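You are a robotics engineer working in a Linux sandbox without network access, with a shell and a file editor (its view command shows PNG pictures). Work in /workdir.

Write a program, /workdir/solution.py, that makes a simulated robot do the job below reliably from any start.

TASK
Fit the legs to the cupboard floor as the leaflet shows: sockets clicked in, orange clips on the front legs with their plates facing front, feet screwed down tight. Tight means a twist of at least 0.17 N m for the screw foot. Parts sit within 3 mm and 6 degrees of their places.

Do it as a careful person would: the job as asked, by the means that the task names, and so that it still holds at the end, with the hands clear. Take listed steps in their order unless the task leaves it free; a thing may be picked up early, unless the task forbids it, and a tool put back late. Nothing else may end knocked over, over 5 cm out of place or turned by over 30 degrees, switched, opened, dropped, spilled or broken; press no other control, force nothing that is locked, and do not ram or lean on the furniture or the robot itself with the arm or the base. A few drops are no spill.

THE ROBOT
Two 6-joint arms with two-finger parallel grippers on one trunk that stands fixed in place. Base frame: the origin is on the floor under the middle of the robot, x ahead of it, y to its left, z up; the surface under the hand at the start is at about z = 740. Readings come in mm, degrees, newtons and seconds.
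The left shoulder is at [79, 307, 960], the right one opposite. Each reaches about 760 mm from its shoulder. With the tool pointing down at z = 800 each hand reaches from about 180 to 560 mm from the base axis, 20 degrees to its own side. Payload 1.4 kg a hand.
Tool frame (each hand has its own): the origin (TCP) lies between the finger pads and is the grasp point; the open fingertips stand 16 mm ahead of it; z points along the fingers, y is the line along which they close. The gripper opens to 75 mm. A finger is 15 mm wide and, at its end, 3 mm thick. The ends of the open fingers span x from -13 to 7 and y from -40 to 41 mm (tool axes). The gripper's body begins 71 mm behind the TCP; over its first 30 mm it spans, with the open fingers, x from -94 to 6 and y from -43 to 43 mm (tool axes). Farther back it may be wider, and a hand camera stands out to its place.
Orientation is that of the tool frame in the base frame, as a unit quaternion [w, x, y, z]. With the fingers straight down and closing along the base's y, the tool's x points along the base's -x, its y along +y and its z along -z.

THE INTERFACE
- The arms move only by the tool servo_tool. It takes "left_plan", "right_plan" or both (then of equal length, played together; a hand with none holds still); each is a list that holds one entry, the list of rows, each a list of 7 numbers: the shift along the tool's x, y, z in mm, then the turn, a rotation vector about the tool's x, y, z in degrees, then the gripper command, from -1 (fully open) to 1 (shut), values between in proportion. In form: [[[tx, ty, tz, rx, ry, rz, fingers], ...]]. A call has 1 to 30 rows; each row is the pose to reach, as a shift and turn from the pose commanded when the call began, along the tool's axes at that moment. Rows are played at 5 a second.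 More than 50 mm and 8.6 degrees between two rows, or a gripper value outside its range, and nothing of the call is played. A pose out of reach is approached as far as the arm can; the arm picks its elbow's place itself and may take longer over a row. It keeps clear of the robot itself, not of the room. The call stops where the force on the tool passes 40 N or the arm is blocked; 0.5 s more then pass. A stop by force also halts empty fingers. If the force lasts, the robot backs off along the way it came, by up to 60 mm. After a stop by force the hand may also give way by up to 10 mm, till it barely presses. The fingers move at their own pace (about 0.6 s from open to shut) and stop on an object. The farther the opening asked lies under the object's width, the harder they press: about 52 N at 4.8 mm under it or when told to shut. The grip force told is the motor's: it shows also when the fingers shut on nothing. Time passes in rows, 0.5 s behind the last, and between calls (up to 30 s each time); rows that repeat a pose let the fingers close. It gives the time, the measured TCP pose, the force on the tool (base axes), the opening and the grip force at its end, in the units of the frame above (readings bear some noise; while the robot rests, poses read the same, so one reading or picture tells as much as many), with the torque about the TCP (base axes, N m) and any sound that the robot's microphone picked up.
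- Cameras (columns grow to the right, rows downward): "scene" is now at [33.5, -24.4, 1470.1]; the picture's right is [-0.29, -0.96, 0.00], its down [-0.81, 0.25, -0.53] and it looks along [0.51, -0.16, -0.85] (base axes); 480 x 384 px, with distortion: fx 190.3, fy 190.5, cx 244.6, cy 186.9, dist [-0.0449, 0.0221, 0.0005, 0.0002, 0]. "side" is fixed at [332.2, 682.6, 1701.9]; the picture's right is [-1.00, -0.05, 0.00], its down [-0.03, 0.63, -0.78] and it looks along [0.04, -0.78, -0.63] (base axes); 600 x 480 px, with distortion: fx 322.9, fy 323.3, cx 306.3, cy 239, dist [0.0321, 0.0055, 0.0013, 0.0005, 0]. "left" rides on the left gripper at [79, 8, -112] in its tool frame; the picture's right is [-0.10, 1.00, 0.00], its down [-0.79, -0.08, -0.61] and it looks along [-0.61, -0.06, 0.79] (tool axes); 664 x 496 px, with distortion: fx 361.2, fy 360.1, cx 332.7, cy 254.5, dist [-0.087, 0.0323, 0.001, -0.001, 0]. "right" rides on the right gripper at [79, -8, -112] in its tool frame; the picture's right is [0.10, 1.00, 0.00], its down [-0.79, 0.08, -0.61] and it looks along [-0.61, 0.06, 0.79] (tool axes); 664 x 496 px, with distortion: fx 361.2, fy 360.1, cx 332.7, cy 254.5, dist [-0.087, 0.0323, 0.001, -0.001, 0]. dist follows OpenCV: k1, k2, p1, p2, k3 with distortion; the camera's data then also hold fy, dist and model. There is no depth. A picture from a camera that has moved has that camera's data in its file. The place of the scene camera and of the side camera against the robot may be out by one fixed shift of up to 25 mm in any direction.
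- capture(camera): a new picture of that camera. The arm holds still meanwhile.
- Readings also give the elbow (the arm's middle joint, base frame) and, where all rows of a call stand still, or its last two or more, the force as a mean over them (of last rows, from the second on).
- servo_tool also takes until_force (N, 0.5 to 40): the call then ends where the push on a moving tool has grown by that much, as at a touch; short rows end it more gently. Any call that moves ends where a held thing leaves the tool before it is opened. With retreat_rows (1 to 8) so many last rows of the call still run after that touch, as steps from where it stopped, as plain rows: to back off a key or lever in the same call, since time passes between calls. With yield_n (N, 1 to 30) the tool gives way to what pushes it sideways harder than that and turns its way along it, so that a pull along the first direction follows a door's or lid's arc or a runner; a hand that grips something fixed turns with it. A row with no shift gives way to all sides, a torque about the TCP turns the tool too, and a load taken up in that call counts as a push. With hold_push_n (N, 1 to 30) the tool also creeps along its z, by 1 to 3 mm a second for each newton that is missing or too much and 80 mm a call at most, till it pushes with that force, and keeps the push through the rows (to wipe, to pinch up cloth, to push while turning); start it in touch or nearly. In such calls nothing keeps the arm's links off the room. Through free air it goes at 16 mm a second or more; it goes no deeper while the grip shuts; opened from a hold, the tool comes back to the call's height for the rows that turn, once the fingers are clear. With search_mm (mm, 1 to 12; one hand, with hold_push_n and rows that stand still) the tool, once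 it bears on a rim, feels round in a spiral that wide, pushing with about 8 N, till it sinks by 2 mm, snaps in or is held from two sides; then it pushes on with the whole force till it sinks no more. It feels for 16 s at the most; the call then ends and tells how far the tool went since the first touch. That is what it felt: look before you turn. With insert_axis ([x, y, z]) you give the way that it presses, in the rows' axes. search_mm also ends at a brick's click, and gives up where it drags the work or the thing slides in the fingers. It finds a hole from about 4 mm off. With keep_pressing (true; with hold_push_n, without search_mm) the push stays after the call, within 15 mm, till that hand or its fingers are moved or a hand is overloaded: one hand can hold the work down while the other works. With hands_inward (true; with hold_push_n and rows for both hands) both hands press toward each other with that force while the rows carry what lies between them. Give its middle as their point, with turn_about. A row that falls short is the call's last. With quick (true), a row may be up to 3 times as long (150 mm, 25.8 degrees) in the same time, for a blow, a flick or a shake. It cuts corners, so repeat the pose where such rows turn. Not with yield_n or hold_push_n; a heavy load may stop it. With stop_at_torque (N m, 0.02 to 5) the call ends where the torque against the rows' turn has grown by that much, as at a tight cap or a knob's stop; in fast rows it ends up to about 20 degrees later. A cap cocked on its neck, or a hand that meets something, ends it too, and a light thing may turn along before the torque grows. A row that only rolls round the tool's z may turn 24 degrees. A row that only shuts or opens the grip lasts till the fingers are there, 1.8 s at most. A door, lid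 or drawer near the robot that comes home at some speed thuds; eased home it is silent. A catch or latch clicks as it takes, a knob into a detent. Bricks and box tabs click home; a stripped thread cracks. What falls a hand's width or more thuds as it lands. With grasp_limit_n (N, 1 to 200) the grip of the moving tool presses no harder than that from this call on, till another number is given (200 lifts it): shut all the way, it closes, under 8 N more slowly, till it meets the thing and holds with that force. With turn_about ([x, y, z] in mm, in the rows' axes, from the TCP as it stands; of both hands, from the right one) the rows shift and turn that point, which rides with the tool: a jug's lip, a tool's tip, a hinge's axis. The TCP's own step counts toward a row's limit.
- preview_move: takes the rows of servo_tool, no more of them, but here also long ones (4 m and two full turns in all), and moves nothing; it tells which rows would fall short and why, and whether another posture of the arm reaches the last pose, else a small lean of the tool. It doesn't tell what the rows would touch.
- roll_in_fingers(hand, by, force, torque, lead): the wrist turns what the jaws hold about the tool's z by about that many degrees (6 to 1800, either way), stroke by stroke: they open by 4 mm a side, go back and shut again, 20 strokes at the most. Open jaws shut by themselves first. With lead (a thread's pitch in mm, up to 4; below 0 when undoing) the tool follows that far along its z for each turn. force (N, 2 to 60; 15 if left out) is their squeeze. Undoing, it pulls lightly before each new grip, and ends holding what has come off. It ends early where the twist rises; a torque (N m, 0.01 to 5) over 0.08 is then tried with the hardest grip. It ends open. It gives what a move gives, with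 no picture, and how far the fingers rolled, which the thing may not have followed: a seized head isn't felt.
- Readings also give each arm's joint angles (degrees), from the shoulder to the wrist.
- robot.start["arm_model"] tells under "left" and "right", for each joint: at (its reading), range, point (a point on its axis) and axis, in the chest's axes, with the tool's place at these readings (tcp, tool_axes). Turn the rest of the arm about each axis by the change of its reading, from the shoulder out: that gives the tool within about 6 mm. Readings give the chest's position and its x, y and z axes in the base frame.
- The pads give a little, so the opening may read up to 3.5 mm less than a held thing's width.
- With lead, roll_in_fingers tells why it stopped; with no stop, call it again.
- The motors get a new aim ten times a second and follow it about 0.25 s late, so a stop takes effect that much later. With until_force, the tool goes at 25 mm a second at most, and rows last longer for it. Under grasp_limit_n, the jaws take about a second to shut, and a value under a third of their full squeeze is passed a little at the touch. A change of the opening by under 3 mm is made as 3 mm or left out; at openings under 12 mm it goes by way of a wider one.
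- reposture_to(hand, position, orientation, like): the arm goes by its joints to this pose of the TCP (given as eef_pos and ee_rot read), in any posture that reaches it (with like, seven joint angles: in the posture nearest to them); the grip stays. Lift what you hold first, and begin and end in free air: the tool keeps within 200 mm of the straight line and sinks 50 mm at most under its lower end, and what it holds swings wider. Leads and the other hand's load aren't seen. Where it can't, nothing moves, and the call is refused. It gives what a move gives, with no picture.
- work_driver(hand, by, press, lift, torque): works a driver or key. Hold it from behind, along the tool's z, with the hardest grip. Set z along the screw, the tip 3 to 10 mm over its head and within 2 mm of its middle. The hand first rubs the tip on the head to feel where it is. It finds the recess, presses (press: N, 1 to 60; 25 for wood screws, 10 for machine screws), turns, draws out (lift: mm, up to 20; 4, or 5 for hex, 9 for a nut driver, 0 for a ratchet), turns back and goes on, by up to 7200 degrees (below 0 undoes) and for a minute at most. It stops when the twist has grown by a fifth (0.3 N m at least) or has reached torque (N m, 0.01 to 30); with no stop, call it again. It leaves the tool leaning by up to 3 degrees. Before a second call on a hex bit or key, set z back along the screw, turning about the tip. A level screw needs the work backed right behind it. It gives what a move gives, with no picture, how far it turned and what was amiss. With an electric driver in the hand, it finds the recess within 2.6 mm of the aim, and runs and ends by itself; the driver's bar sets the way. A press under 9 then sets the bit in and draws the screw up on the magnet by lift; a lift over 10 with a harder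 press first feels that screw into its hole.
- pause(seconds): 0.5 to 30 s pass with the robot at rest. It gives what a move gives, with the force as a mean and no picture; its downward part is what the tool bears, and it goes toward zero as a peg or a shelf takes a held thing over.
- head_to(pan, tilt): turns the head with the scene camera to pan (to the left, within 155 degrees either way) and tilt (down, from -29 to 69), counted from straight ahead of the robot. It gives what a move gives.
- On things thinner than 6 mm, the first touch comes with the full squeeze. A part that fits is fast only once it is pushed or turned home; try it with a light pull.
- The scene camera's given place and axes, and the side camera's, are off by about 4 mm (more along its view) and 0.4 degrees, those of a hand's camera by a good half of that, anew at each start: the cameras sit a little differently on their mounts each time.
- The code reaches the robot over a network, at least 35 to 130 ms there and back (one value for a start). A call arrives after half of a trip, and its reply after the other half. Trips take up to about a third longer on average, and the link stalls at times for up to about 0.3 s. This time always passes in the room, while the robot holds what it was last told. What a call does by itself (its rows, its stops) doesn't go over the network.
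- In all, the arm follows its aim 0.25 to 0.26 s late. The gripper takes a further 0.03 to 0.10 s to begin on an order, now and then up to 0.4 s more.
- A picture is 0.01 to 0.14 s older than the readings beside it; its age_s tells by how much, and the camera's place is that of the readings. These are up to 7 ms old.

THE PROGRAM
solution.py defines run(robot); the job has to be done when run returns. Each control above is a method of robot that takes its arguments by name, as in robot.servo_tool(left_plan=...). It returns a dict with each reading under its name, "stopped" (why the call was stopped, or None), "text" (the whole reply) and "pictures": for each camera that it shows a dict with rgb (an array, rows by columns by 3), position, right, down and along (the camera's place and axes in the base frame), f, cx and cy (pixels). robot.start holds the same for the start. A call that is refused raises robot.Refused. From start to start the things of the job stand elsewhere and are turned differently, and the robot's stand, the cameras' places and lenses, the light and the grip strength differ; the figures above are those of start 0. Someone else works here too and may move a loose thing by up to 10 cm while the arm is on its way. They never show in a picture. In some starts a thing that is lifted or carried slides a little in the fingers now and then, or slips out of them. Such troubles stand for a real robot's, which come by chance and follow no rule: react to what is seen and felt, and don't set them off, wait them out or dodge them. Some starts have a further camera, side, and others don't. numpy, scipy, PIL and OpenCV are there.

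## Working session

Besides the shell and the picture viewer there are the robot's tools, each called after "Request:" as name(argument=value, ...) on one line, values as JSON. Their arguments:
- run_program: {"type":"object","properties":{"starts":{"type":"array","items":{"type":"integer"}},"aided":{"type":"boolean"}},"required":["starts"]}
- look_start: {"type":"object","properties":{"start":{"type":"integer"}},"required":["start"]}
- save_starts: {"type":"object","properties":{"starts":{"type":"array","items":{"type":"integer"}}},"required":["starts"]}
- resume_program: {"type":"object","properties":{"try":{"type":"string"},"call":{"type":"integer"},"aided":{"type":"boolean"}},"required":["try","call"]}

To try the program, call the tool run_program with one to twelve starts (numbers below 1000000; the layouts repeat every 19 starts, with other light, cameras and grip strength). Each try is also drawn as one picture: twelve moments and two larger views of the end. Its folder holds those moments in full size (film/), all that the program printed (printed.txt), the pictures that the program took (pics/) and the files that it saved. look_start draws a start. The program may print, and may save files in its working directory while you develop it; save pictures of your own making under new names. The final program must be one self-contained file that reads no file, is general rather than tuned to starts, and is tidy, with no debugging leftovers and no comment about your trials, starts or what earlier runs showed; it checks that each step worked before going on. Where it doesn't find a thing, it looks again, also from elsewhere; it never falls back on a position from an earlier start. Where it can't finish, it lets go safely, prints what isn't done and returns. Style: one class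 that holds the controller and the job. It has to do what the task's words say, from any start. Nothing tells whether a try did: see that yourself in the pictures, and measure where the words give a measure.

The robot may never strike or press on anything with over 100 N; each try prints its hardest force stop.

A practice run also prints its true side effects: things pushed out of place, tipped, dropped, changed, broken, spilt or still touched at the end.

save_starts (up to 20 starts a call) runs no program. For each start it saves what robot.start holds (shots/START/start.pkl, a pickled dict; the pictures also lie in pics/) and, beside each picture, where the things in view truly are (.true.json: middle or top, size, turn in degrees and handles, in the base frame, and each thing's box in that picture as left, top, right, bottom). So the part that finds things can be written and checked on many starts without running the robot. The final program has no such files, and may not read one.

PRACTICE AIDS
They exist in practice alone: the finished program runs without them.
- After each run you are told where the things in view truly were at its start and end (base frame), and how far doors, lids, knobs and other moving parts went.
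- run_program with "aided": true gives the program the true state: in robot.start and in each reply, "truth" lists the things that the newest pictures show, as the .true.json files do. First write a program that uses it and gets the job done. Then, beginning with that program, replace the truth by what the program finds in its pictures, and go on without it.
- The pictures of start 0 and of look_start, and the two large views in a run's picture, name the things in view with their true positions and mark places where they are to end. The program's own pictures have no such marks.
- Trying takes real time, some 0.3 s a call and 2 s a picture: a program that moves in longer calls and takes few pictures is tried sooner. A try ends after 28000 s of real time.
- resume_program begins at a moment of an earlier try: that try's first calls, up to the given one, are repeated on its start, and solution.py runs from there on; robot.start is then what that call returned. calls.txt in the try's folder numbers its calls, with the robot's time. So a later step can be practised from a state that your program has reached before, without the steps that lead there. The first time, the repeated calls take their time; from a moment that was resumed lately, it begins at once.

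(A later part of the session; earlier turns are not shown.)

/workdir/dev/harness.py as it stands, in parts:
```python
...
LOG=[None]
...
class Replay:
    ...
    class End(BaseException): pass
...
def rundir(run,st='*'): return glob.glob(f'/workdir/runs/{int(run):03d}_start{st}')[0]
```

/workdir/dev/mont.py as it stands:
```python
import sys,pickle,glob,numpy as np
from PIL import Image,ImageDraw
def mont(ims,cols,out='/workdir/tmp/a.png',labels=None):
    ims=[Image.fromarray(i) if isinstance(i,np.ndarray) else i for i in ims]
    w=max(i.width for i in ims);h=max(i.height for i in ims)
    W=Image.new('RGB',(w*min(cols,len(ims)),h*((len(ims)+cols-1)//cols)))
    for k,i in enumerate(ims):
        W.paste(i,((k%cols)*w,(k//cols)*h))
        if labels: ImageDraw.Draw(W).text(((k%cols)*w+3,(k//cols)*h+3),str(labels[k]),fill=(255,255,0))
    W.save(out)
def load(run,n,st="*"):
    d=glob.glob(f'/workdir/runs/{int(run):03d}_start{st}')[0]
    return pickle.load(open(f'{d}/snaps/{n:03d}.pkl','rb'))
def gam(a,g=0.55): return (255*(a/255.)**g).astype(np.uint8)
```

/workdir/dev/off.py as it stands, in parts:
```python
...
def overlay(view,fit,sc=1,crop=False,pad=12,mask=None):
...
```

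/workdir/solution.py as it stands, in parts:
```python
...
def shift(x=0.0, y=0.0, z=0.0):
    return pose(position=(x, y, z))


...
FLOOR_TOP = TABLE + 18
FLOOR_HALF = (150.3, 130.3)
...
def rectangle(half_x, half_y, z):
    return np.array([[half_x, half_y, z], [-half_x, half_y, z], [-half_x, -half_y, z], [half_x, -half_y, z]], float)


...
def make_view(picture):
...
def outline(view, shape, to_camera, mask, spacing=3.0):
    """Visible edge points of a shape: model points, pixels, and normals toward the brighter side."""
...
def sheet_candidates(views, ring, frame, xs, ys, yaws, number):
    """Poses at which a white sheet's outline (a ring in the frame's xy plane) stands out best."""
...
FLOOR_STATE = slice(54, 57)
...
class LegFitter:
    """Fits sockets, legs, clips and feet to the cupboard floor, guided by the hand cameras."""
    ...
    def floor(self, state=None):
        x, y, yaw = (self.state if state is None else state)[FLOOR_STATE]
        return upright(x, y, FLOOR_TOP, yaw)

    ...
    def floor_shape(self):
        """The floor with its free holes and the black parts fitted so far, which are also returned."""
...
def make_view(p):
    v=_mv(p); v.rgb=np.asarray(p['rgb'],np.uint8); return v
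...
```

Request:
run_program(starts=[1,2,8,11,13,16], aided=true)

```text
start 1: the program ran to its end; ended at 400 s after 292 calls; force stops 0; side effects: none; picture: runs/016_start1/film.png
truly, at the start (base frame, mm): cupboard floor middle [356.0, 87.0, 749.0], turned -13.0 degrees; cabinet leg middle [193.0, -142.0, 786.0], turned -55.0 degrees; cabinet leg middle [278.0, -112.0, 786.0], turned -102.0 degrees; cabinet leg middle [362.0, -107.0, 786.0], turned -84.0 degrees; cabinet leg middle [486.0, -165.0, 786.0], turned -70.0 degrees; plinth clip middle [278.0, -182.0, 748.0], turned -81.0 degrees; plinth clip middle [399.0, -176.0, 748.0], turned -146.0 degrees; leg socket middle [224.0, 316.0, 757.0], turned -90.0 degrees; screw foot middle [229.0, 395.0, 756.0], turned -164.0 degrees; leg socket middle [308.0, 291.0, 757.0], turned -97.0 degrees; screw foot middle [442.0, 402.0, 756.0], turned -98.0 degrees; leg socket middle [397.0, 288.0, 757.0], turned -90.0 degrees; screw foot middle [339.0, 394.0, 756.0], turned 139.0 degrees; leg socket middle [528.0, 309.0, 757.0], turned -89.0 degrees; screw foot middle [584.0, 397.0, 756.0], turned 105.0 degrees; cupboard legs leaflet middle [693.0, 113.0, 873.0], turned -85.0 degrees
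truly, at the end (base frame, mm): cupboard floor middle [356.0, 88.0, 749.0], turned -12.0 degrees; cabinet leg middle [193.0, -142.0, 786.0], turned -55.0 degrees; cabinet leg middle [477.0, 148.0, 809.0], turned -12.0 degrees; cabinet leg middle [443.0, -8.0, 809.0], turned -102.0 degrees; cabinet leg middle [272.0, 193.0, 809.0], turned -12.0 degrees; plinth clip middle [278.0, -182.0, 748.0], turned -81.0 degrees; plinth clip middle [399.0, -176.0, 748.0], turned -146.0 degrees; leg socket middle [238.0, 37.0, 766.0], turned -12.0 degrees; screw foot middle [229.0, 395.0, 756.0], turned -164.0 degrees; leg socket middle [272.0, 193.0, 765.0], turned -102.0 degrees; screw foot middle [442.0, 402.0, 756.0], turned -98.0 degrees; leg socket middle [443.0, -9.0, 765.0], turned -102.0 degrees; screw foot middle [339.0, 394.0, 756.0], turned 139.0 degrees; leg socket middle [477.0, 148.0, 766.0], turned -102.0 degrees; screw foot middle [584.0, 397.0, 756.0], turned 105.0 degrees; star knob middle [286.0, 590.0, 832.0], turned -90.0 degrees
Trying again: a leg is not where it was.
Trying again: a leg is not where it was.
Trying again: a leg is not where it was.
Trying again: a leg is not where it was.
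Trying again: a leg is not where it was.
Trying again: a leg is not where it was.
Trying again: a leg is not where it was.
Trying again: a leg is not where it was.
Not done: 1 x leg, 2 x clip, 4 x foot

start 2: the program ran to its end; ended at 989 s after 660 calls; force stops 0; side effects: none; picture: runs/016_start2/film.png
truly, at the start (base frame, mm): cupboard floor middle [327.0, -108.0, 749.0], turned -86.0 degrees; cabinet leg middle [204.0, -326.0, 786.0], turned -94.0 degrees; cabinet leg middle [337.0, -324.0, 786.0], turned -78.0 degrees; cabinet leg middle [405.0, -312.0, 786.0], turned 31.0 degrees; cabinet leg middle [514.0, -268.0, 786.0], turned -52.0 degrees; plinth clip middle [241.0, -412.0, 748.0], turned -72.0 degrees; plinth clip middle [419.0, -399.0, 748.0], turned -140.0 degrees; leg socket middle [214.0, 133.0, 757.0], turned -88.0 degrees; screw foot middle [210.0, 216.0, 756.0], turned 87.0 degrees; leg socket middle [309.0, 101.0, 757.0], turned -106.0 degrees; screw foot middle [333.0, 216.0, 756.0], turned -79.0 degrees; leg socket middle [384.0, 125.0, 757.0], turned -91.0 degrees; screw foot middle [606.0, 156.0, 756.0], turned 102.0 degrees; leg socket middle [494.0, 135.0, 757.0], turned -56.0 degrees; screw foot middle [436.0, 277.0, 756.0], turned 55.0 degrees; star knob middle [286.0, 390.0, 832.0], turned -90.0 degrees
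truly, at the end (base frame, mm): cupboard floor middle [328.0, -108.0, 749.0], turned -86.0 degrees; cabinet leg middle [260.0, -219.0, 809.0], turned -176.0 degrees; cabinet leg middle [419.0, -207.0, 809.0], turned -87.0 degrees; cabinet leg middle [245.0, -9.0, 809.0], turned 94.0 degrees; cabinet leg middle [404.0, 2.0, 809.0], turned 3.0 degrees; plinth clip middle [251.0, -220.0, 807.0], turned -84.0 degrees; plinth clip middle [237.0, -10.0, 807.0], turned -87.0 degrees; leg socket middle [245.0, -9.0, 765.0], turned -86.0 degrees; screw foot middle [210.0, 216.0, 756.0], turned 87.0 degrees; leg socket middle [419.0, -207.0, 765.0], turned -176.0 degrees; screw foot middle [419.0, -207.0, 848.0], turned -151.0 degrees; leg socket middle [404.0, 2.0, 765.0], turned -86.0 degrees; screw foot middle [404.0, 2.0, 848.0], turned 76.0 degrees; leg socket middle [260.0, -219.0, 765.0], turned -86.0 degrees; screw foot middle [245.0, -9.0, 848.0], turned -6.0 degrees; star knob middle [286.0, 390.0, 832.0], turned -90.0 degrees
Trying again: the way to a leg is blocked.
Trying again: the way to a leg is blocked.
Trying again: no hand can take a foot to its corner.
Trying again: no hand can take a foot to its corner.
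Trying again: no hand can take a foot to its corner.
Trying again: no hand can take a foot to its corner.
Trying again: no hand can take a foot to its corner.
Trying again: no hand can take a foot to its corner.
Trying again: no hand can take a foot to its corner.
Trying again: no hand can take a foot to its corner.
Not done: 1 x foot

start 8: the program ran to its end; ended at 1103 s after 777 calls; force stops 0; side effects: none; picture: runs/016_start8/film.png
truly, at the start (base frame, mm): cupboard floor middle [300.0, 40.0, 749.0], turned -87.0 degrees; cabinet leg middle [215.0, -224.0, 786.0], turned -80.0 degrees; cabinet leg middle [253.0, -159.0, 786.0], turned -80.0 degrees; cabinet leg middle [404.0, -149.0, 786.0], turned -89.0 degrees; cabinet leg middle [588.0, -132.0, 786.0], turned -13.0 degrees; plinth clip middle [296.0, -229.0, 748.0], turned -99.0 degrees; plinth clip middle [496.0, -182.0, 748.0], turned -145.0 degrees; leg socket middle [226.0, 238.0, 757.0], turned -90.0 degrees; screw foot middle [178.0, 315.0, 756.0], turned -78.0 degrees; leg socket middle [307.0, 264.0, 757.0], turned -92.0 degrees; screw foot middle [426.0, 300.0, 756.0], turned -4.0 degrees; leg socket middle [502.0, 133.0, 757.0], turned -74.0 degrees; screw foot middle [409.0, 383.0, 756.0], turned -47.0 degrees; leg socket middle [514.0, 250.0, 757.0], turned -87.0 degrees; screw foot middle [508.0, 426.0, 756.0], turned -64.0 degrees; star knob middle [286.0, 540.0, 832.0], turned -90.0 degrees
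truly, at the end (base frame, mm): cupboard floor middle [300.0, 41.0, 749.0], turned -87.0 degrees; cabinet leg middle [230.0, -68.0, 809.0], turned -88.0 degrees; cabinet leg middle [380.0, 149.0, 809.0], turned 1.0 degrees; cabinet leg middle [220.0, 142.0, 809.0], turned -87.0 degrees; cabinet leg middle [390.0, -60.0, 809.0], turned 1.0 degrees; plinth clip middle [222.0, -68.0, 807.0], turned -86.0 degrees; plinth clip middle [212.0, 141.0, 807.0], turned -85.0 degrees; leg socket middle [380.0, 149.0, 765.0], turned 3.0 degrees; screw foot middle [178.0, 315.0, 756.0], turned -78.0 degrees; leg socket middle [230.0, -68.0, 765.0], turned 3.0 degrees; screw foot middle [380.0, 149.0, 848.0], turned -34.0 degrees; leg socket middle [390.0, -60.0, 765.0], turned -87.0 degrees; screw foot middle [230.0, -68.0, 848.0], turned -71.0 degrees; leg socket middle [220.0, 142.0, 765.0], turned 3.0 degrees; screw foot middle [390.0, -60.0, 848.0], turned -131.0 degrees; star knob middle [286.0, 540.0, 832.0], turned -90.0 degrees
Trying again: a socket slipped out of the fingers.
Trying again: the fingers did not get round a leg.
Trying again: a foot is not where it was.
Trying again: the way to a foot is blocked.
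Trying again: the way to a foot is blocked.
Trying again: a foot is not where it was.
Trying again: a foot is not where it was.
Trying again: a foot is not where it was.
Trying again: a foot is not where it was.
Trying again: the way to a foot is blocked.
Not done: 1 x foot

start 11: the program ran to its end; ended at 1255 s after 925 calls; force stops 0; side effects: none; picture: runs/016_start11/film.png
truly, at the start (base frame, mm): cupboard floor middle [453.0, 26.0, 749.0], turned 7.0 degrees; cabinet leg middle [274.0, -181.0, 786.0], turned -76.0 degrees; cabinet leg middle [379.0, -175.0, 786.0], turned -86.0 degrees; cabinet leg middle [481.0, -167.0, 786.0], turned -78.0 degrees; cabinet leg middle [588.0, -170.0, 786.0], turned -84.0 degrees; plinth clip middle [388.0, -246.0, 748.0], turned -96.0 degrees; plinth clip middle [548.0, -243.0, 748.0], turned -106.0 degrees; leg socket middle [277.0, 225.0, 757.0], turned -94.0 degrees; screw foot middle [328.0, 310.0, 756.0], turned -150.0 degrees; leg socket middle [411.0, 246.0, 757.0], turned -91.0 degrees; screw foot middle [605.0, 396.0, 756.0], turned -19.0 degrees; leg socket middle [497.0, 264.0, 757.0], turned -83.0 degrees; screw foot middle [526.0, 377.0, 756.0], turned -78.0 degrees; leg socket middle [574.0, 249.0, 757.0], turned -88.0 degrees; screw foot middle [672.0, 277.0, 756.0], turned -58.0 degrees; star knob middle [386.0, 540.0, 832.0], turned -90.0 degrees
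truly, at the end (base frame, mm): cupboard floor middle [454.0, 26.0, 749.0], turned 7.0 degrees; cabinet leg middle [547.0, 124.0, 809.0], turned 6.0 degrees; cabinet leg middle [339.0, 96.0, 809.0], turned -83.0 degrees; cabinet leg middle [360.0, -62.0, 809.0], turned -84.0 degrees; cabinet leg middle [568.0, -35.0, 809.0], turned -83.0 degrees; plinth clip middle [361.0, -70.0, 807.0], turned 7.0 degrees; plinth clip middle [569.0, -42.0, 807.0], turned 4.0 degrees; leg socket middle [568.0, -35.0, 766.0], turned -173.0 degrees; screw foot middle [339.0, 96.0, 848.0], turned 172.0 degrees; leg socket middle [360.0, -62.0, 765.0], turned -173.0 degrees; screw foot middle [547.0, 124.0, 848.0], turned -47.0 degrees; leg socket middle [339.0, 96.0, 766.0], turned -83.0 degrees; screw foot middle [360.0, -62.0, 848.0], turned -137.0 degrees; leg socket middle [547.0, 124.0, 765.0], turned -83.0 degrees; screw foot middle [568.0, -35.0, 848.0], turned 116.0 degrees; star knob middle [386.0, 540.0, 832.0], turned -90.0 degrees
Trying again: the cupboard floor was not where it had been.
Trying again: the foot would not go in.
All legs are fitted.

start 13: the program ran to its end; ended at 1092 s after 745 calls; force stops 0; side effects: none; picture: runs/016_start13/film.png
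truly, at the start (base frame, mm): cupboard floor middle [429.0, -76.0, 749.0], turned -92.0 degrees; cabinet leg middle [230.0, -224.0, 786.0], turned -139.0 degrees; cabinet leg middle [235.0, -157.0, 786.0], turned -72.0 degrees; cabinet leg middle [356.0, -287.0, 786.0], turned -94.0 degrees; cabinet leg middle [527.0, -314.0, 786.0], turned -83.0 degrees; plinth clip middle [270.0, -315.0, 748.0], turned -56.0 degrees; plinth clip middle [422.0, -294.0, 748.0], turned -127.0 degrees; leg socket middle [244.0, 159.0, 757.0], turned -42.0 degrees; screw foot middle [252.0, 251.0, 756.0], turned -167.0 degrees; leg socket middle [350.0, 171.0, 757.0], turned -100.0 degrees; screw foot middle [362.0, 263.0, 756.0], turned -168.0 degrees; leg socket middle [443.0, 153.0, 757.0], turned -84.0 degrees; screw foot middle [550.0, 260.0, 756.0], turned -58.0 degrees; leg socket middle [528.0, 154.0, 757.0], turned -62.0 degrees; screw foot middle [442.0, 262.0, 756.0], turned 62.0 degrees; star knob middle [336.0, 440.0, 832.0], turned -90.0 degrees
truly, at the end (base frame, mm): cupboard floor middle [429.0, -76.0, 749.0], turned -92.0 degrees; cabinet leg middle [357.0, 31.0, 809.0], turned 176.0 degrees; cabinet leg middle [350.0, -179.0, 809.0], turned -94.0 degrees; cabinet leg middle [510.0, -184.0, 809.0], turned -93.0 degrees; cabinet leg middle [517.0, 26.0, 809.0], turned -93.0 degrees; plinth clip middle [342.0, -178.0, 807.0], turned -93.0 degrees; plinth clip middle [350.0, 31.0, 807.0], turned -93.0 degrees; leg socket middle [358.0, 31.0, 765.0], turned -92.0 degrees; screw foot middle [510.0, -184.0, 848.0], turned 121.0 degrees; leg socket middle [510.0, -184.0, 765.0], turned 178.0 degrees; screw foot middle [357.0, 31.0, 848.0], turned -133.0 degrees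; leg socket middle [517.0, 26.0, 765.0], turned -92.0 degrees; screw foot middle [350.0, -179.0, 848.0], turned -115.0 degrees; leg socket middle [350.0, -179.0, 765.0], turned -92.0 degrees; screw foot middle [517.0, 26.0, 848.0], turned 44.0 degrees; star knob middle [336.0, 440.0, 832.0], turned -90.0 degrees
Trying again: a foot is not where it was.
Trying again: the cupboard floor was not where it had been.
Trying again: the cupboard floor was not where it had been.
Trying again: the cupboard floor was not where it had been.
Trying again: the cupboard floor was not where it had been.
All legs are fitted.

start 16: the program ran to its end; ended at 1275 s after 915 calls; force stops 0; side effects: none; picture: runs/016_start16/film.png
truly, at the start (base frame, mm): cupboard floor middle [480.0, 24.0, 749.0], turned -93.0 degrees; cabinet leg middle [346.0, -190.0, 786.0], turned -81.0 degrees; cabinet leg middle [456.0, -179.0, 786.0], turned -87.0 degrees; cabinet leg middle [540.0, -172.0, 786.0], turned -75.0 degrees; cabinet leg middle [605.0, -210.0, 786.0], turned -100.0 degrees; plinth clip middle [435.0, -263.0, 748.0], turned -55.0 degrees; plinth clip middle [541.0, -241.0, 748.0], turned -111.0 degrees; leg socket middle [354.0, 229.0, 757.0], turned -96.0 degrees; screw foot middle [334.0, 321.0, 756.0], turned -86.0 degrees; leg socket middle [457.0, 245.0, 757.0], turned 171.0 degrees; screw foot middle [365.0, 387.0, 756.0], turned 31.0 degrees; leg socket middle [539.0, 227.0, 757.0], turned -94.0 degrees; screw foot middle [532.0, 363.0, 756.0], turned 13.0 degrees; leg socket middle [658.0, 257.0, 757.0], turned -50.0 degrees; screw foot middle [637.0, 354.0, 756.0], turned -131.0 degrees; star knob middle [436.0, 540.0, 832.0], turned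 -90.0 degrees
truly, at the end (base frame, mm): cupboard floor middle [480.0, 24.0, 749.0], turned -93.0 degrees; cabinet leg middle [570.0, 124.0, 809.0], turned -4.0 degrees; cabinet leg middle [399.0, -77.0, 809.0], turned -94.0 degrees; cabinet leg middle [410.0, 133.0, 809.0], turned -4.0 degrees; cabinet leg middle [559.0, -85.0, 809.0], turned -94.0 degrees; plinth clip middle [392.0, -77.0, 807.0], turned -96.0 degrees; plinth clip middle [402.0, 134.0, 807.0], turned -97.0 degrees; leg socket middle [559.0, -85.0, 766.0], turned 177.0 degrees; screw foot middle [410.0, 133.0, 848.0], turned -135.0 degrees; leg socket middle [410.0, 133.0, 765.0], turned 177.0 degrees; screw foot middle [559.0, -85.0, 848.0], turned -78.0 degrees; leg socket middle [570.0, 124.0, 765.0], turned -93.0 degrees; screw foot middle [399.0, -77.0, 848.0], turned -1.0 degrees; leg socket middle [399.0, -77.0, 765.0], turned -93.0 degrees; screw foot middle [570.0, 124.0, 848.0], turned -158.0 degrees; star knob middle [436.0, 540.0, 832.0], turned -90.0 degrees
Trying again: a socket is not where it was.
Trying again: a clip is not where it was.
All legs are fitted.
```

```bash
cd /workdir; grep -h "END" runs/016_*/log.txt; for s in 1 2 8 11 13 16; do echo "== $s"; grep -E "SETBACK|FOUND|TRAVEL|REFUSED|leaflet|^survey" runs/016_start$s/log.txt | cut -c1-170 | awk '!seen[$0]++' | head -14; done
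```

```text
END 399.6 292 82 cpu 40
END 1254.8 925 174 cpu 49
END 1092.4 745 153 cpu 50
END 1274.7 915 185 cpu 54
END 989.1 660 140 cpu 61
END 1102.6 777 160 cpu 55
== 1
FOUND leg [([488.0, -161.0], 21, 0.98), ([277.0, -106.0], 76, 0.98), ([363.0, -104.0], 6, 0.97), ([192.0, -138.0], 35, 0.82)] 2.9s
FOUND socket [([222.0, 316.0], 0, 0.93), ([306.0, 290.0], 83, 0.86), ([527.0, 310.0], 0, 0.8), ([396.0, 289.0], -1, 0.8)] 1.9s
FOUND clip [([286.0, -175.0], -80, 0.94), ([404.0, -179.0], -146, 0.91)] 3.8s
FOUND foot [([441.0, 402.0], 0, 0.99), ([335.0, 401.0], 0, 0.98), ([582.0, 398.0], 0, 0.97), ([229.0, 397.0], 0, 0.96)] 1.6s
leaflet (array([689.5, 117.6, 740. ]), -86) 0.9s
survey True floor [353.7  86.9 -12.8] jig [194. 379. 443.] 
SETBACK a leg is not where it was # 215 p 57 288.8
FOUND leg [] 0.2s
FOUND leg [] 0.3s
FOUND leg [([193.0, -140.0], 34, 0.65)] 0.3s
SETBACK a leg is not where it was # 226 p 61 305.6
FOUND leg [([193.0, -140.0], 35, 0.68)] 0.3s
SETBACK a leg is not where it was # 239 p 65 324.0
FOUND leg [([193.0, -140.0], 61, 0.62)] 0.3s
== 2
FOUND leg [([512.0, -258.0], 38, 0.98), ([334.0, -317.0], 14, 0.98), ([403.0, -303.0], 31, 0.95), ([201.0, -321.0], -3, 0.88)] 2.9s
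FOUND socket [([384.0, 123.0], 89, 0.91), ([495.0, 133.0], 33, 0.9), ([309.0, 99.0], 74, 0.87)] 1.8s
FOUND clip [([248.0, -404.0], -71, 0.94), ([424.0, -396.0], -139, 0.86)] 3.6s
FOUND foot [([209.0, 216.0], 0, 0.98), ([607.0, 156.0], 0, 0.97), ([437.0, 277.0], 0, 0.96), ([333.0, 216.0], 0, 0.89)] 1.6s
leaflet (array([ 671.4, -156.1,  740. ]), -90) 0.9s
survey True floor [ 325.4 -110.1  -86.1] jig [204. 389. 245.] 
FOUND socket [] 0.6s
FOUND socket [([212.0, 135.0], 92, 0.76)] 1.2s
TRAVEL FAILED right [ 200.5 -320.7  866. ] [ 222.6 -316.2  898.7] # 260
SETBACK the way to a leg is blocked # 260 p 73 349.1
TRAVEL FAILED right [ 201.2 -320.7  866. ] [ 222.1 -316.9  897.5] # 262
SETBACK the way to a leg is blocked # 262 p 73 351.0
SETBACK no hand can take a foot to its corner # 657 p 140 970.1
SETBACK no hand can take a foot to its corner # 658 p 140 973.1
== 8
FOUND leg [([583.0, -141.0], -10, 0.97), ([397.0, -155.0], 0, 0.96), ([244.0, -161.0], 10, 0.96), ([205.0, -228.0], 0, 0.91)] 2.6s
FOUND socket [([514.0, 248.0], 3, 0.86), ([307.0, 262.0], -2, 0.86), ([503.0, 130.0], 15, 0.81), ([225.0, 236.0], -1, 0.76)] 1.7s
FOUND clip [([493.0, -196.0], -146, 0.9), ([294.0, -233.0], -99, 0.85)] 3.2s
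FOUND foot [([509.0, 425.0], 0, 1.0), ([409.0, 383.0], 0, 0.95), ([427.0, 298.0], 0, 0.93), ([179.0, 317.0], 0, 0.78)] 1.5s
leaflet (array([674.4, 118. , 740. ]), -90) 0.8s
survey True floor [298.4  38.  -87.8] jig [197. 384. 392.] 
SETBACK a socket slipped out of the fingers # 76 p 25 114.0
FOUND socket [([379.0, 145.0], 92, 0.96)] 0.2s
SETBACK the fingers did not get round a leg # 250 p 61 324.8
SETBACK a foot is not where it was # 638 p 130 925.1
FOUND foot [] 0.0s
TRAVEL FAILED left [172.9 223.9 968.9] [137.8 372.9 971. ] # 649
FOUND foot [([177.0, 314.0], 0, 0.64)] 0.1s
TRAVEL FAILED left [180.1 313.4 805.5] [183.3 314.3 813.1] # 654
== 11
FOUND leg [([380.0, -170.0], 94, 1.0), ([267.0, -197.0], 12, 0.97), ([484.0, -160.0], 13, 0.95), ([589.0, -165.0], 7, 0.92)] 2.5s
FOUND socket [([283.0, 217.0], 83, 0.92), ([580.0, 239.0], -1, 0.86), ([502.0, 248.0], 5, 0.85), ([420.0, 239.0], -4, 0.78)] 1.8s
FOUND clip [([556.0, -240.0], -106, 0.95), ([397.0, -239.0], -95, 0.94)] 3.8s
FOUND foot [([678.0, 254.0], 0, 0.99), ([338.0, 299.0], 0, 0.97), ([536.0, 360.0], 0, 0.94), ([616.0, 376.0], 0, 0.94)] 1.6s
leaflet (array([775.3, -41. , 740. ]), -102) 0.9s
survey True floor [451.4  10.9   5.2] jig [296. 495. 384.] 
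SETBACK the cupboard floor was not where it had been # 107 p 35 148.7
SETBACK the foot would not go in # 786 p 153 1034.8
== 13
FOUND leg [([528.0, -303.0], 97, 1.0), ([356.0, -284.0], -3, 0.98), ([226.0, -219.0], 42, 0.9), ([231.0, -152.0], 16, 0.89)] 2.7s
FOUND socket [([344.0, 174.0], -9, 0.94), ([523.0, 159.0], 29, 0.9), ([238.0, 160.0], 49, 0.85), ([437.0, 157.0], 7, 0.83)] 1.9s
FOUND clip [([427.0, -291.0], -126, 0.91), ([275.0, -306.0], -56, 0.86)] 3.3s
FOUND foot [([356.0, 266.0], 0, 0.98), ([543.0, 266.0], 0, 0.97), ([436.0, 266.0], 0, 0.92), ([245.0, 253.0], 0, 0.9)] 1.5s
leaflet (array([741.6,  -0.6, 740. ]), -94) 0.8s
survey True floor [425.8 -73.9 -91.2] jig [235. 422. 295.] 
SETBACK a foot is not where it was # 274 p 74 357.5
FOUND foot [] 0.0s
FOUND foot [([407.0, 221.0], 0, 1.0)] 0.1s
SETBACK the cupboard floor was not where it had been # 304 p 83 391.4
SETBACK the cupboard floor was not where it had been # 308 p 85 398.0
SETBACK the cupboard floor was not where it had been # 312 p 87 404.9
SETBACK the cupboard floor was not where it had been # 316 p 89 411.9
== 16
FOUND leg [([336.0, -182.0], 9, 0.99), ([530.0, -161.0], 17, 0.86), ([595.0, -198.0], 81, 0.83), ([447.0, -170.0], 6, 0.74)] 3.0s
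FOUND socket [([345.0, 220.0], -7, 0.91), ([529.0, 216.0], -4, 0.84), ([448.0, 236.0], -10, 0.78)] 2.0s
FOUND clip [([538.0, -231.0], -110, 0.89)] 3.7s
FOUND foot [([524.0, 352.0], 0, 1.0), ([630.0, 341.0], 0, 1.0), ([326.0, 312.0], 0, 0.99), ([358.0, 378.0], 0, 0.99)] 1.6s
leaflet (array([782.5,   1.7, 740. ]), -94) 0.9s
survey True floor [466.7  12.4 -93.8] jig [332. 525. 382.] 
FOUND socket [] 0.6s
FOUND socket [([649.0, 258.0], 40, 0.87)] 1.3s
SETBACK a socket is not where it was # 119 p 41 167.1
FOUND socket [([447.0, 247.0], 81, 0.9)] 0.2s
FOUND clip [([434.0, -257.0], -55, 0.97)] 1.8s
SETBACK a clip is not where it was # 349 p 95 448.4
FOUND clip [([345.0, -220.0], -73, 0.89)] 0.5s
```

```bash
cd /workdir; sed -n '1,/^survey/p' runs/016_start11/log.txt | grep -v FOUND | awk '{k=$2; if(k==p) n++; else n=0; p=k; if(n<3 || $5>0.8) print}' | cut -c1-120; grep -A2 "^survey" runs/016_start11/log.txt; grep -B12 -m1 "SETBACK the cup" runs/016_start11/log.txt | cut -c1-150
```

```text
   measure p1 r sup 0.90 n 154 surprise 1.5 [ 1.9 -0.7  0.   0.   0.4  0. ]
   measure p1 r sup 0.72 n 370 surprise 1.0 [ 9.1  8.1  0.7 -0.3  0.7  1.2]
   measure p1 r sup 1.00 n 367 surprise 1.0 [-9.1 -8.1  0.6  0.4 -0.7  1.3]
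   measure p2 r sup 0.99 n 426 surprise 2.0 [-1.7  1.5  0.   0.3  0.1 -0.1]
   measure p3 r sup 0.99 n 311 surprise 1.8 [ 0.2 -2.2 -1.4 -0.1  0.2 -0.3]
   measure p4 r sup 1.00 n 361 surprise 1.7 [-1.4  0.6 -0.5 -0.   0.3  0. ]
   measure p5 r sup 1.00 n 183 surprise 1.9 [ 0.2 -2.3 -2.8 -0.2  0.1 -0.1]
   measure p6 r sup 0.90 n 219 surprise 0.8 [-0.7  0.9 -0.2 -0.   0.   0. ]
   measure p7 r sup 0.00 n 0 surprise 0.0 [0. 0. 0. 0. 0. 0.]
   measure p7 r sup 0.00 n 0 surprise 0.0 [0. 0. 0. 0. 0. 0.]
   measure p8 r sup 1.00 n 69 surprise 1.8 [-2.4  2.5 -0.5  0.1  0.1  0.3]
   measure p9 r sup 1.00 n 253 surprise 2.0 [ 0.9 -1.8 -0.3 -0.2 -0.1 -0.2]
   measure p10 l sup 0.92 n 156 surprise 2.1 [ 4.1 -0.7 -3.2  0.1  0.3  0. ]
   measure p10 l sup 0.51 n 379 surprise 1.7 [-1.1 -6.6 -0.7  1.6 -2.2 -0.7]
   measure p10 l sup 0.28 n 382 surprise 2.5 [-14.1  -6.    6.2   2.8  -0.8   5.3]
   measure p11 l sup 0.71 n 365 surprise 11.8 [-2.9 -9.3 35.4 15.6  5.4 -1.2]
   measure p11 l sup 0.49 n 389 surprise 3.9 [ 4.7 -7.7  3.4  6.1  1.2 -2.2]
   measure p11 l sup 0.08 n 422 surprise 4.4 [-15.5  -6.   -1.3  -1.1  -6.9   0.5]
   measure p12 l sup 0.50 n 382 surprise 3.3 [-23.7 -10.   10.    2.4  -2.7   3.5]
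   measure p12 l sup 0.30 n 403 surprise 4.7 [-10.4 -14.5   5.5   5.9  -4.9   2.7]
   measure p12 l sup 0.64 n 417 surprise 9.0 [-0.2  8.5 31.1 -0.4 11.3 -4.1]
   measure p13 l sup 0.74 n 368 surprise 5.0 [-14.9  -2.2  18.6   3.7   4.7   4.1]
   measure p13 l sup 0.31 n 401 surprise 1.4 [ 1.6  4.4  3.3 -0.7 -2.2 -2.2]
   measure p13 l sup 0.14 n 408 surprise 7.1 [  5.1 -21.8  14.1   9.5   3.1  12.8]
   measure p14 l sup 0.17 n 172 surprise 1.4 [-2.7  3.6 -5.  -0.9  2.2 -1.9]
   measure p14 l sup 0.40 n 331 surprise 8.7 [11.   1.5 28.5  3.8 12.6  1.3]
   measure p14 l sup 0.42 n 285 surprise 9.3 [-17.8 -25.7  20.6  12.6  -7.6   6.5]
   measure p14 l sup 0.96 n 112 surprise 2.6 [  7.7  -4.5 -17.8   0.8   3.6  -1.1]
   measure p15 l sup 1.00 n 246 surprise 2.1 [-2.4 12.8 16.8 -3.1  1.5  0.2]
   measure p15 l sup 0.34 n 289 surprise 5.9 [-3.6 -6.5 21.4 -9.6  2.5  1.4]
   measure p15 l sup 1.00 n 246 surprise 4.8 [-4.6 63.8 16.8 -3.1  1.6 -4.8]
   measure p16 l sup 0.00 n 0 surprise 0.0 [0. 0. 0. 0. 0. 0.]
   measure p16 l sup 0.00 n 0 surprise 0.0 [0. 0. 0. 0. 0. 0.]
   measure p17 l sup 0.46 n 125 surprise 3.3 [-7.1 -7.6 -4.4 -0.   2.3 -0.3]
   measure p17 l sup 1.00 n 135 surprise 3.6 [-13.5  -9.6  -7.   -0.1   3.2  -0.8]
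   measure p18 l sup 1.00 n 249 surprise 2.0 [ 1.6  1.8 -1.3  0.1  0.1  0.3]
leaflet (array([775.3, -41. , 740. ]), -102) 0.9s
survey True floor [451.4  10.9   5.2] jig [296. 495. 384.] 
survey True floor [451.4  10.9   5.2] jig [296. 495. 384.] 
 [ 1.6 -1.2 -0.1 -3.5  2.9  4.5 -4.4 -4.3 -1.7 -0.1 -0.2 -4.1  0.7  3.2 -0.  -0.3  0.   0.   0.   0.7  1. ] 
 [ 0.1  0.   0.2  1.  -0.4 -0.5  5.7  5.1 -0.3 -0.  -0.7 -1.8  0.7 -0.1 -0.  -0.2  0.   0.   0.   0.6  0.9] 14.7s
   settle True [ 0.  -0.3  1.6] [-0.  -0.1 -0. ]  # 99
  #100 t=137.8 servo r {'grasp_limit_n': 200} F [0.6, 2.8, 1.7] Tz -0.03 w 36.7 50.3 | 
   held p33 True sup 0.84/3 n 166 [-1.6  0.2 -2.7 -0.2 -0.3  0.1 -0.3]
PICKED right socket w 36.7 # 102 139.2
   held p34 True sup 0.87/3 n 166 [ 0.4 -0.  -0.5  0.1  0.1 -0.  -0. ]
   measure p34 r sup 0.31 n 318 surprise 2.4 [ 3.8 -2.6 -0.9 -0.2  0.1  2. ]
   measure p34 r sup 0.31 n 311 surprise 1.5 [ 3.  -2.9 -0.4 -0.   0.1  2.3]
   measure p35 r sup 1.00 n 458 surprise 1.2 [-3.8  0.  -0.3  0.1  0.1  2.1]
   measure p35 r sup 0.10 n 268 surprise 0.6 [ 3.8 -9.6  0.  -0.  -0.  -1.2]
   measure p35 r sup 0.59 n 318 surprise 1.9 [-0.1 -7.   0.   0.   0.1  7. ]
   measure p35 r sup 0.36 n 318 surprise 1.1 [-11.1   1.4  -0.5  -0.    0.1  -3. ]
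   measure p35 r sup 0.07 n 386 surprise 2.0 [ 8.6  9.1  1.8  0.3 -0.1 -6.1]
SETBACK the cupboard floor was not where it had been # 107 p 35 148.7
```

```bash
cd /workdir; cat > dev/rp.py <<'EOF'
# replays a try offline with its own solution up to a picture number; gives the fitter and the view at that moment
exec(open('/workdir/dev/off.py').read())
def upto(run,st,pics):
    """{picture number: (copy of the fitter's data just after photograph, view)}"""
    import copy
    d=rundir(run,st); cwd=os.getcwd(); os.makedirs('/workdir/tmp/rp',exist_ok=True); os.chdir('/workdir/tmp/rp')
    G={}; exec(open(d+'/solution.py').read(),G); out={}; keep=harness.LOG[0]; harness.LOG[0]=open('log.txt','w')
    R=Replay(d); R.base=0; G['Rec']=lambda r:r; G['save']=lambda *a,**k:None; G['print']=lambda *a:None; L=G['LegFitter']; ph=L.photograph
    def photograph(f,h):
        v=ph(f,h)
        if R.pics in pics:
            g=v.__dict__.pop('ground_height'); out[R.pics]=copy.deepcopy(({k:x for k,x in f.__dict__.items() if k!='robot'},v,R.truth)); v.ground_height=g
        if R.pics>=max(pics): raise Replay.End()
        return v
    L.photograph=photograph
    try: G['run'](R)
    except Replay.End: pass
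    os.chdir(cwd); harness.LOG[0]=keep
    return out
def moments(run,st,pics):
    os.makedirs('/workdir/tmp/mo',exist_ok=True)
    fn=lambda n:f'/workdir/tmp/mo/{run}_{st}_{n}.pkl'
    need=[n for n in pics if not os.path.exists(fn(n))]
    if need:
        for n,x in upto(run,st,need).items(): pickle.dump(x,open(fn(n),'wb'))
    out=[]
    for n in pics:
        d,v,truth=pickle.load(open(fn(n),'rb')); f=LegFitter.__new__(LegFitter); f.__dict__.update(d); f.truth=truth
        w=make_view(dict(rgb=v.rgb,f=v.focal[0],fy=v.focal[1],cx=v.centre[0],cy=v.centre[1],dist=v.dist)); w.__dict__.pop('gripper'); v.__dict__.update(w.__dict__)
        v.ground_height=f.ground_height; v.rgb=v.rgb.astype(np.float32); out.append((f,v))
    return out
EOF
cat > tmp/t13.py <<'EOF'
exec(open('/workdir/dev/rp.py').read())
ims=[]
for f,v in moments(16,11,[10,11,12]):
    sh,_=f.floor_shape(); p,px,n=outline(v,sh,v.from_world@f.floor(),v.gripper)
    x,y,yaw=f.state[FLOOR_STATE]; span=np.arange(-130,131,10.)
    print(f.state[FLOOR_STATE],np.round(sheet_candidates([v],rectangle(*FLOOR_HALF,0),shift(z=FLOOR_TOP),x+span,y+span,yaw+np.arange(-40,41,5.),5)).tolist())
    ims.append(overlay(v,Record(pixels=px,normals=n,on_edge=np.ones(len(px),bool))))
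mont(ims,3)
EOF
python3 tmp/t13.py
```

```text
[448.7  28.2   7.5] [[379.0, 38.0, 3.0], [419.0, 38.0, 3.0], [399.0, 98.0, 13.0], [439.0, 98.0, -17.0], [389.0, 98.0, -7.0]]
[448.7  28.2   7.5] [[439.0, 58.0, 3.0], [399.0, 48.0, 8.0], [399.0, 38.0, 43.0], [369.0, 48.0, -2.0], [509.0, 78.0, -17.0]]
[448.7  28.2   7.5] [[379.0, 38.0, -2.0], [369.0, 108.0, 3.0], [379.0, 68.0, 3.0], [479.0, 28.0, 3.0], [419.0, 98.0, -17.0]]
```

View /workdir/tmp/a.png

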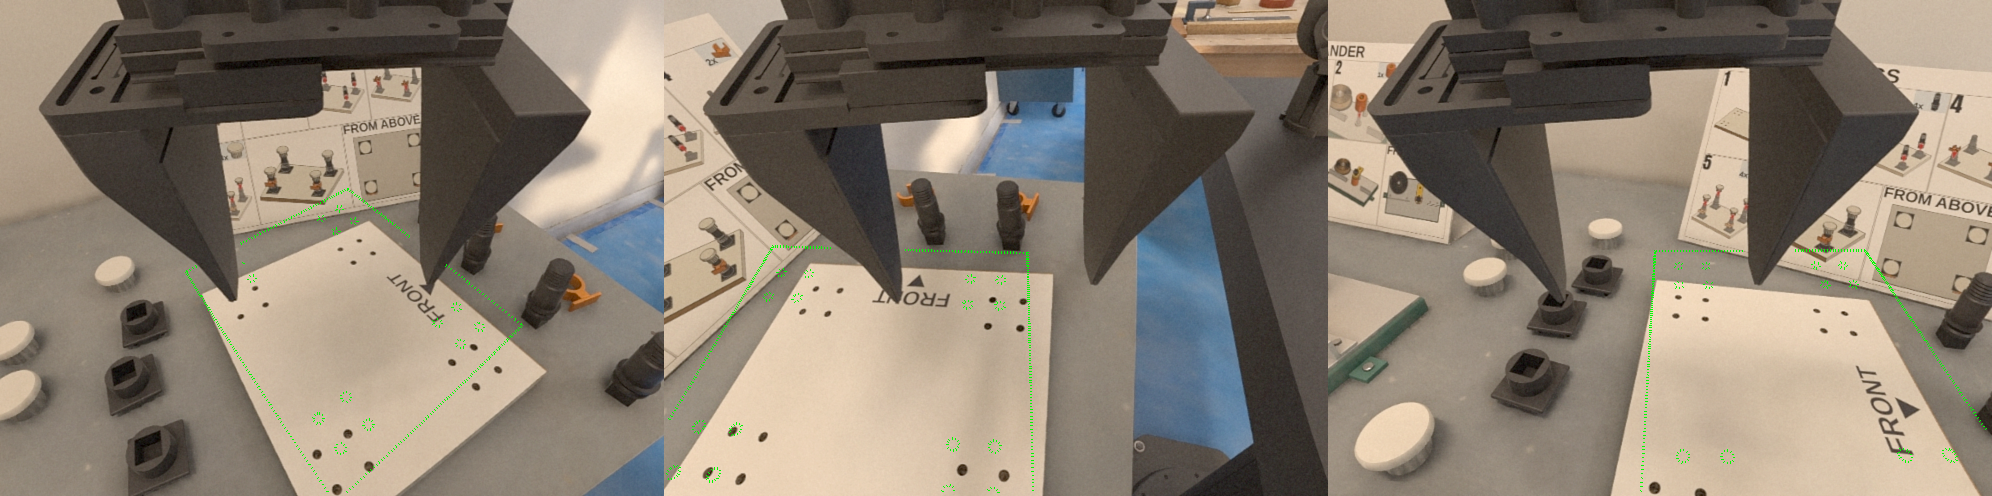

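```bash
cd /workdir; sed -n '1,/^survey/p' runs/016_start16/log.txt | grep measure | awk '$5>0.6' | cut -c1-100; grep -A2 "^survey" runs/016_start16/log.txt; grep -E "locate|surprise ([4-9]|[1-9][0-9])" runs/016_start16/log.txt | cut -c1-140 | tail -n +3 | head -24
```

```text
   measure p1 r sup 0.83 n 156 surprise 1.9 [ 3.2 -1.2 -1.   0.2  0.4 -0.1]
   measure p1 r sup 0.99 n 285 surprise 2.0 [ 0.9 -4.   6.9  3.3 -0.  -3.7]
   measure p1 r sup 0.68 n 293 surprise 1.9 [-1.   4.1  7.2 -3.2  0.1 -3.7]
   measure p2 r sup 0.98 n 430 surprise 2.2 [-2.3 -3.   1.8  0.   0.3  0. ]
   measure p3 r sup 1.00 n 356 surprise 2.0 [ 3.2  1.2 -0.1  0.1 -0.3 -0.3]
   measure p4 r sup 1.00 n 371 surprise 3.0 [-1.8 -3.6  0.2 -0.4  0.1  0.3]
   measure p5 r sup 1.00 n 191 surprise 1.7 [ 2.9 -0.5 -1.3 -0.2 -0.2 -0.2]
   measure p6 r sup 0.81 n 193 surprise 0.8 [-1.  -1.5 -1.4 -0.1 -0.   0. ]
   measure p8 r sup 1.00 n 47 surprise 1.0 [-1.4 -1.2  0.2 -0.   0.1  0.1]
   measure p9 r sup 1.00 n 244 surprise 1.1 [-0.6 -1.7 -1.2 -0.1 -0.1  0.1]
   measure p10 l sup 0.96 n 141 surprise 2.9 [-4.4 -0.7  6.4 -0.1  0.4  0.2]
   measure p10 l sup 1.00 n 320 surprise 2.0 [-11.5  -4.3   3.3   0.7  -2.4   1.7]
   measure p11 l sup 1.00 n 380 surprise 2.8 [ 5.5  4.2  0.6 -0.1 -0.6 -0.2]
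   measure p12 l sup 1.00 n 468 surprise 2.7 [-4.2 -1.3  0.5  0.   0.4  0.2]
   measure p13 l sup 1.00 n 389 surprise 3.3 [ 0.9 -2.4 -0.  -0.1  0.1 -0.5]
   measure p14 l sup 1.00 n 227 surprise 2.0 [-3.4 -0.9 -1.6 -0.2  0.2  0.2]
   measure p15 l sup 1.00 n 215 surprise 1.5 [ 0.  -0.8 -2.1  0.1  0.3 -0. ]
   measure p16 l sup 1.00 n 45 surprise 0.7 [-0.5 -1.  -0.9 -0.1  0.1 -0. ]
   measure p17 l sup 0.99 n 67 surprise 1.4 [ 2.1 -1.9 -0.5 -0.1 -0.1 -0.2]
   measure p18 l sup 1.00 n 245 surprise 2.2 [-2.2  0.7  0.1  0.1  0.2  0.2]
survey True floor [466.7  12.4 -93.8] jig [332. 525. 382.] 
 [ 1.6 -0.1 -0.1  2.5  2.1  3.3  1.6 -3.8 -4.  -0.3 -0.6  4.5  0.7 -6.4  0.1 -0.1 -0.2  0.   0.   0.6  0.9] 
 [ 0.3 -0.   0.   2.9 -2.4 -1.5  2.3  3.1 -1.8 -0.1 -0.5 -3.1  1.2  1.  -0.3 -0.2 -0.   0.   0.   0.5  1.1] 13.8s
   measure p1 r sup 0.50 n 295 surprise 6.6 [ 9.5  9.7 13.4 -3.4 -9.  -2.6]
   measure p1 r sup 0.49 n 301 surprise 6.8 [-10.   -9.7  14.6   3.6   9.1  -2.5]
   measure p10 l sup 0.30 n 442 surprise 5.5 [-11.5 -23.5  25.2  -4.6   0.3   2.7]
   locate p35 socket sup 0.86 n 194 [ 0.6 11.8  0.6] 0.4 true ([539.0, 227.0, 757.0], -94.0, 0)
   locate p36 socket sup 0.88 n 191 [0.6 0.2 0.8] -0.2 true ([539.0, 227.0, 757.0], -94.0, 0)
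   locate p41 socket sup 0.60 n 193 [ 3.4 10.   0.4] 1.5 true ([457.0, 245.0, 757.0], 171.0, 0)
   locate p43 socket sup 0.90 n 189 [0.9 0.4 0.1] -0.0 true ([457.0, 245.0, 757.0], 171.0, 0)
   locate p48 socket sup 0.94 n 196 [-1.1 10.8  0.5] 0.9 true ([354.0, 229.0, 757.0], -96.0, 0)
   locate p49 socket sup 0.96 n 211 [-1.   0.9  0.1] 0.1 true ([354.0, 229.0, 757.0], -96.0, 0)
   locate p54 socket sup 0.96 n 196 [ 1.5 -1.2 -0.4] -0.1 true ([658.0, 257.0, 757.0], -50.0, 0)
   locate p59 leg sup 0.87 n 125 [-0.3 -8.1 -0.8] -2.3 true ([456.0, -179.0, 786.0], -87.0, 0)
   locate p60 leg sup 0.94 n 124 [ 0.4 -0.6 -0.4] -0.3 true ([456.0, -179.0, 786.0], -87.0, 0)
   measure p64 r sup 0.81 n 638 surprise 4.7 [-1.2 -1.7 -0.1 -0.1 -0.   0.2]
   locate p66 leg sup 0.94 n 149 [ 2.3 -8.8 -0.9] -0.3 true ([605.0, -210.0, 786.0], -100.0, 0)
   locate p67 leg sup 0.93 n 150 [ 0.6 -1.9 -0.1] -0.4 true ([605.0, -210.0, 786.0], -100.0, 0)
   locate p73 leg sup 0.96 n 147 [ 0.9 -7.8 -0.5] 0.1 true ([346.0, -190.0, 786.0], -81.0, 0)
   locate p74 leg sup 0.94 n 156 [-1.2  0.6 -0.7] -0.4 true ([346.0, -190.0, 786.0], -81.0, 0)
   locate p80 leg sup 0.87 n 159 [ 3.2 -9.8 -0.9] -1.8 true ([540.0, -172.0, 786.0], -75.0, 0)
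   locate p81 leg sup 0.87 n 158 [ 0.6 -0.8 -0.7] -0.3 true ([540.0, -172.0, 786.0], -75.0, 0)
   locate p95 clip sup 0.06 n 179 [-1.2 13.7  0. ] -69.1 true ([380.0, -239.0, 748.0], -69.0, 0)
   locate p97 clip sup 0.94 n 234 [ 0.4  0.6 -0.6] 0.1 true ([347.0, -224.0, 748.0], -72.0, 0)
   locate p102 clip sup 0.97 n 206 [  1.4 -11.8  -0.3] -0.9 true ([541.0, -241.0, 748.0], -111.0, 0)
   locate p103 clip sup 0.97 n 205 [ 0.6 -1.7 -0.4] 0.0 true ([541.0, -241.0, 748.0], -111.0, 0)
   locate p108 foot sup 1.00 n 105 [-3.5 13.2  0.5] -0.0 true ([637.0, 354.0, 756.0], -131.0, 0)
```

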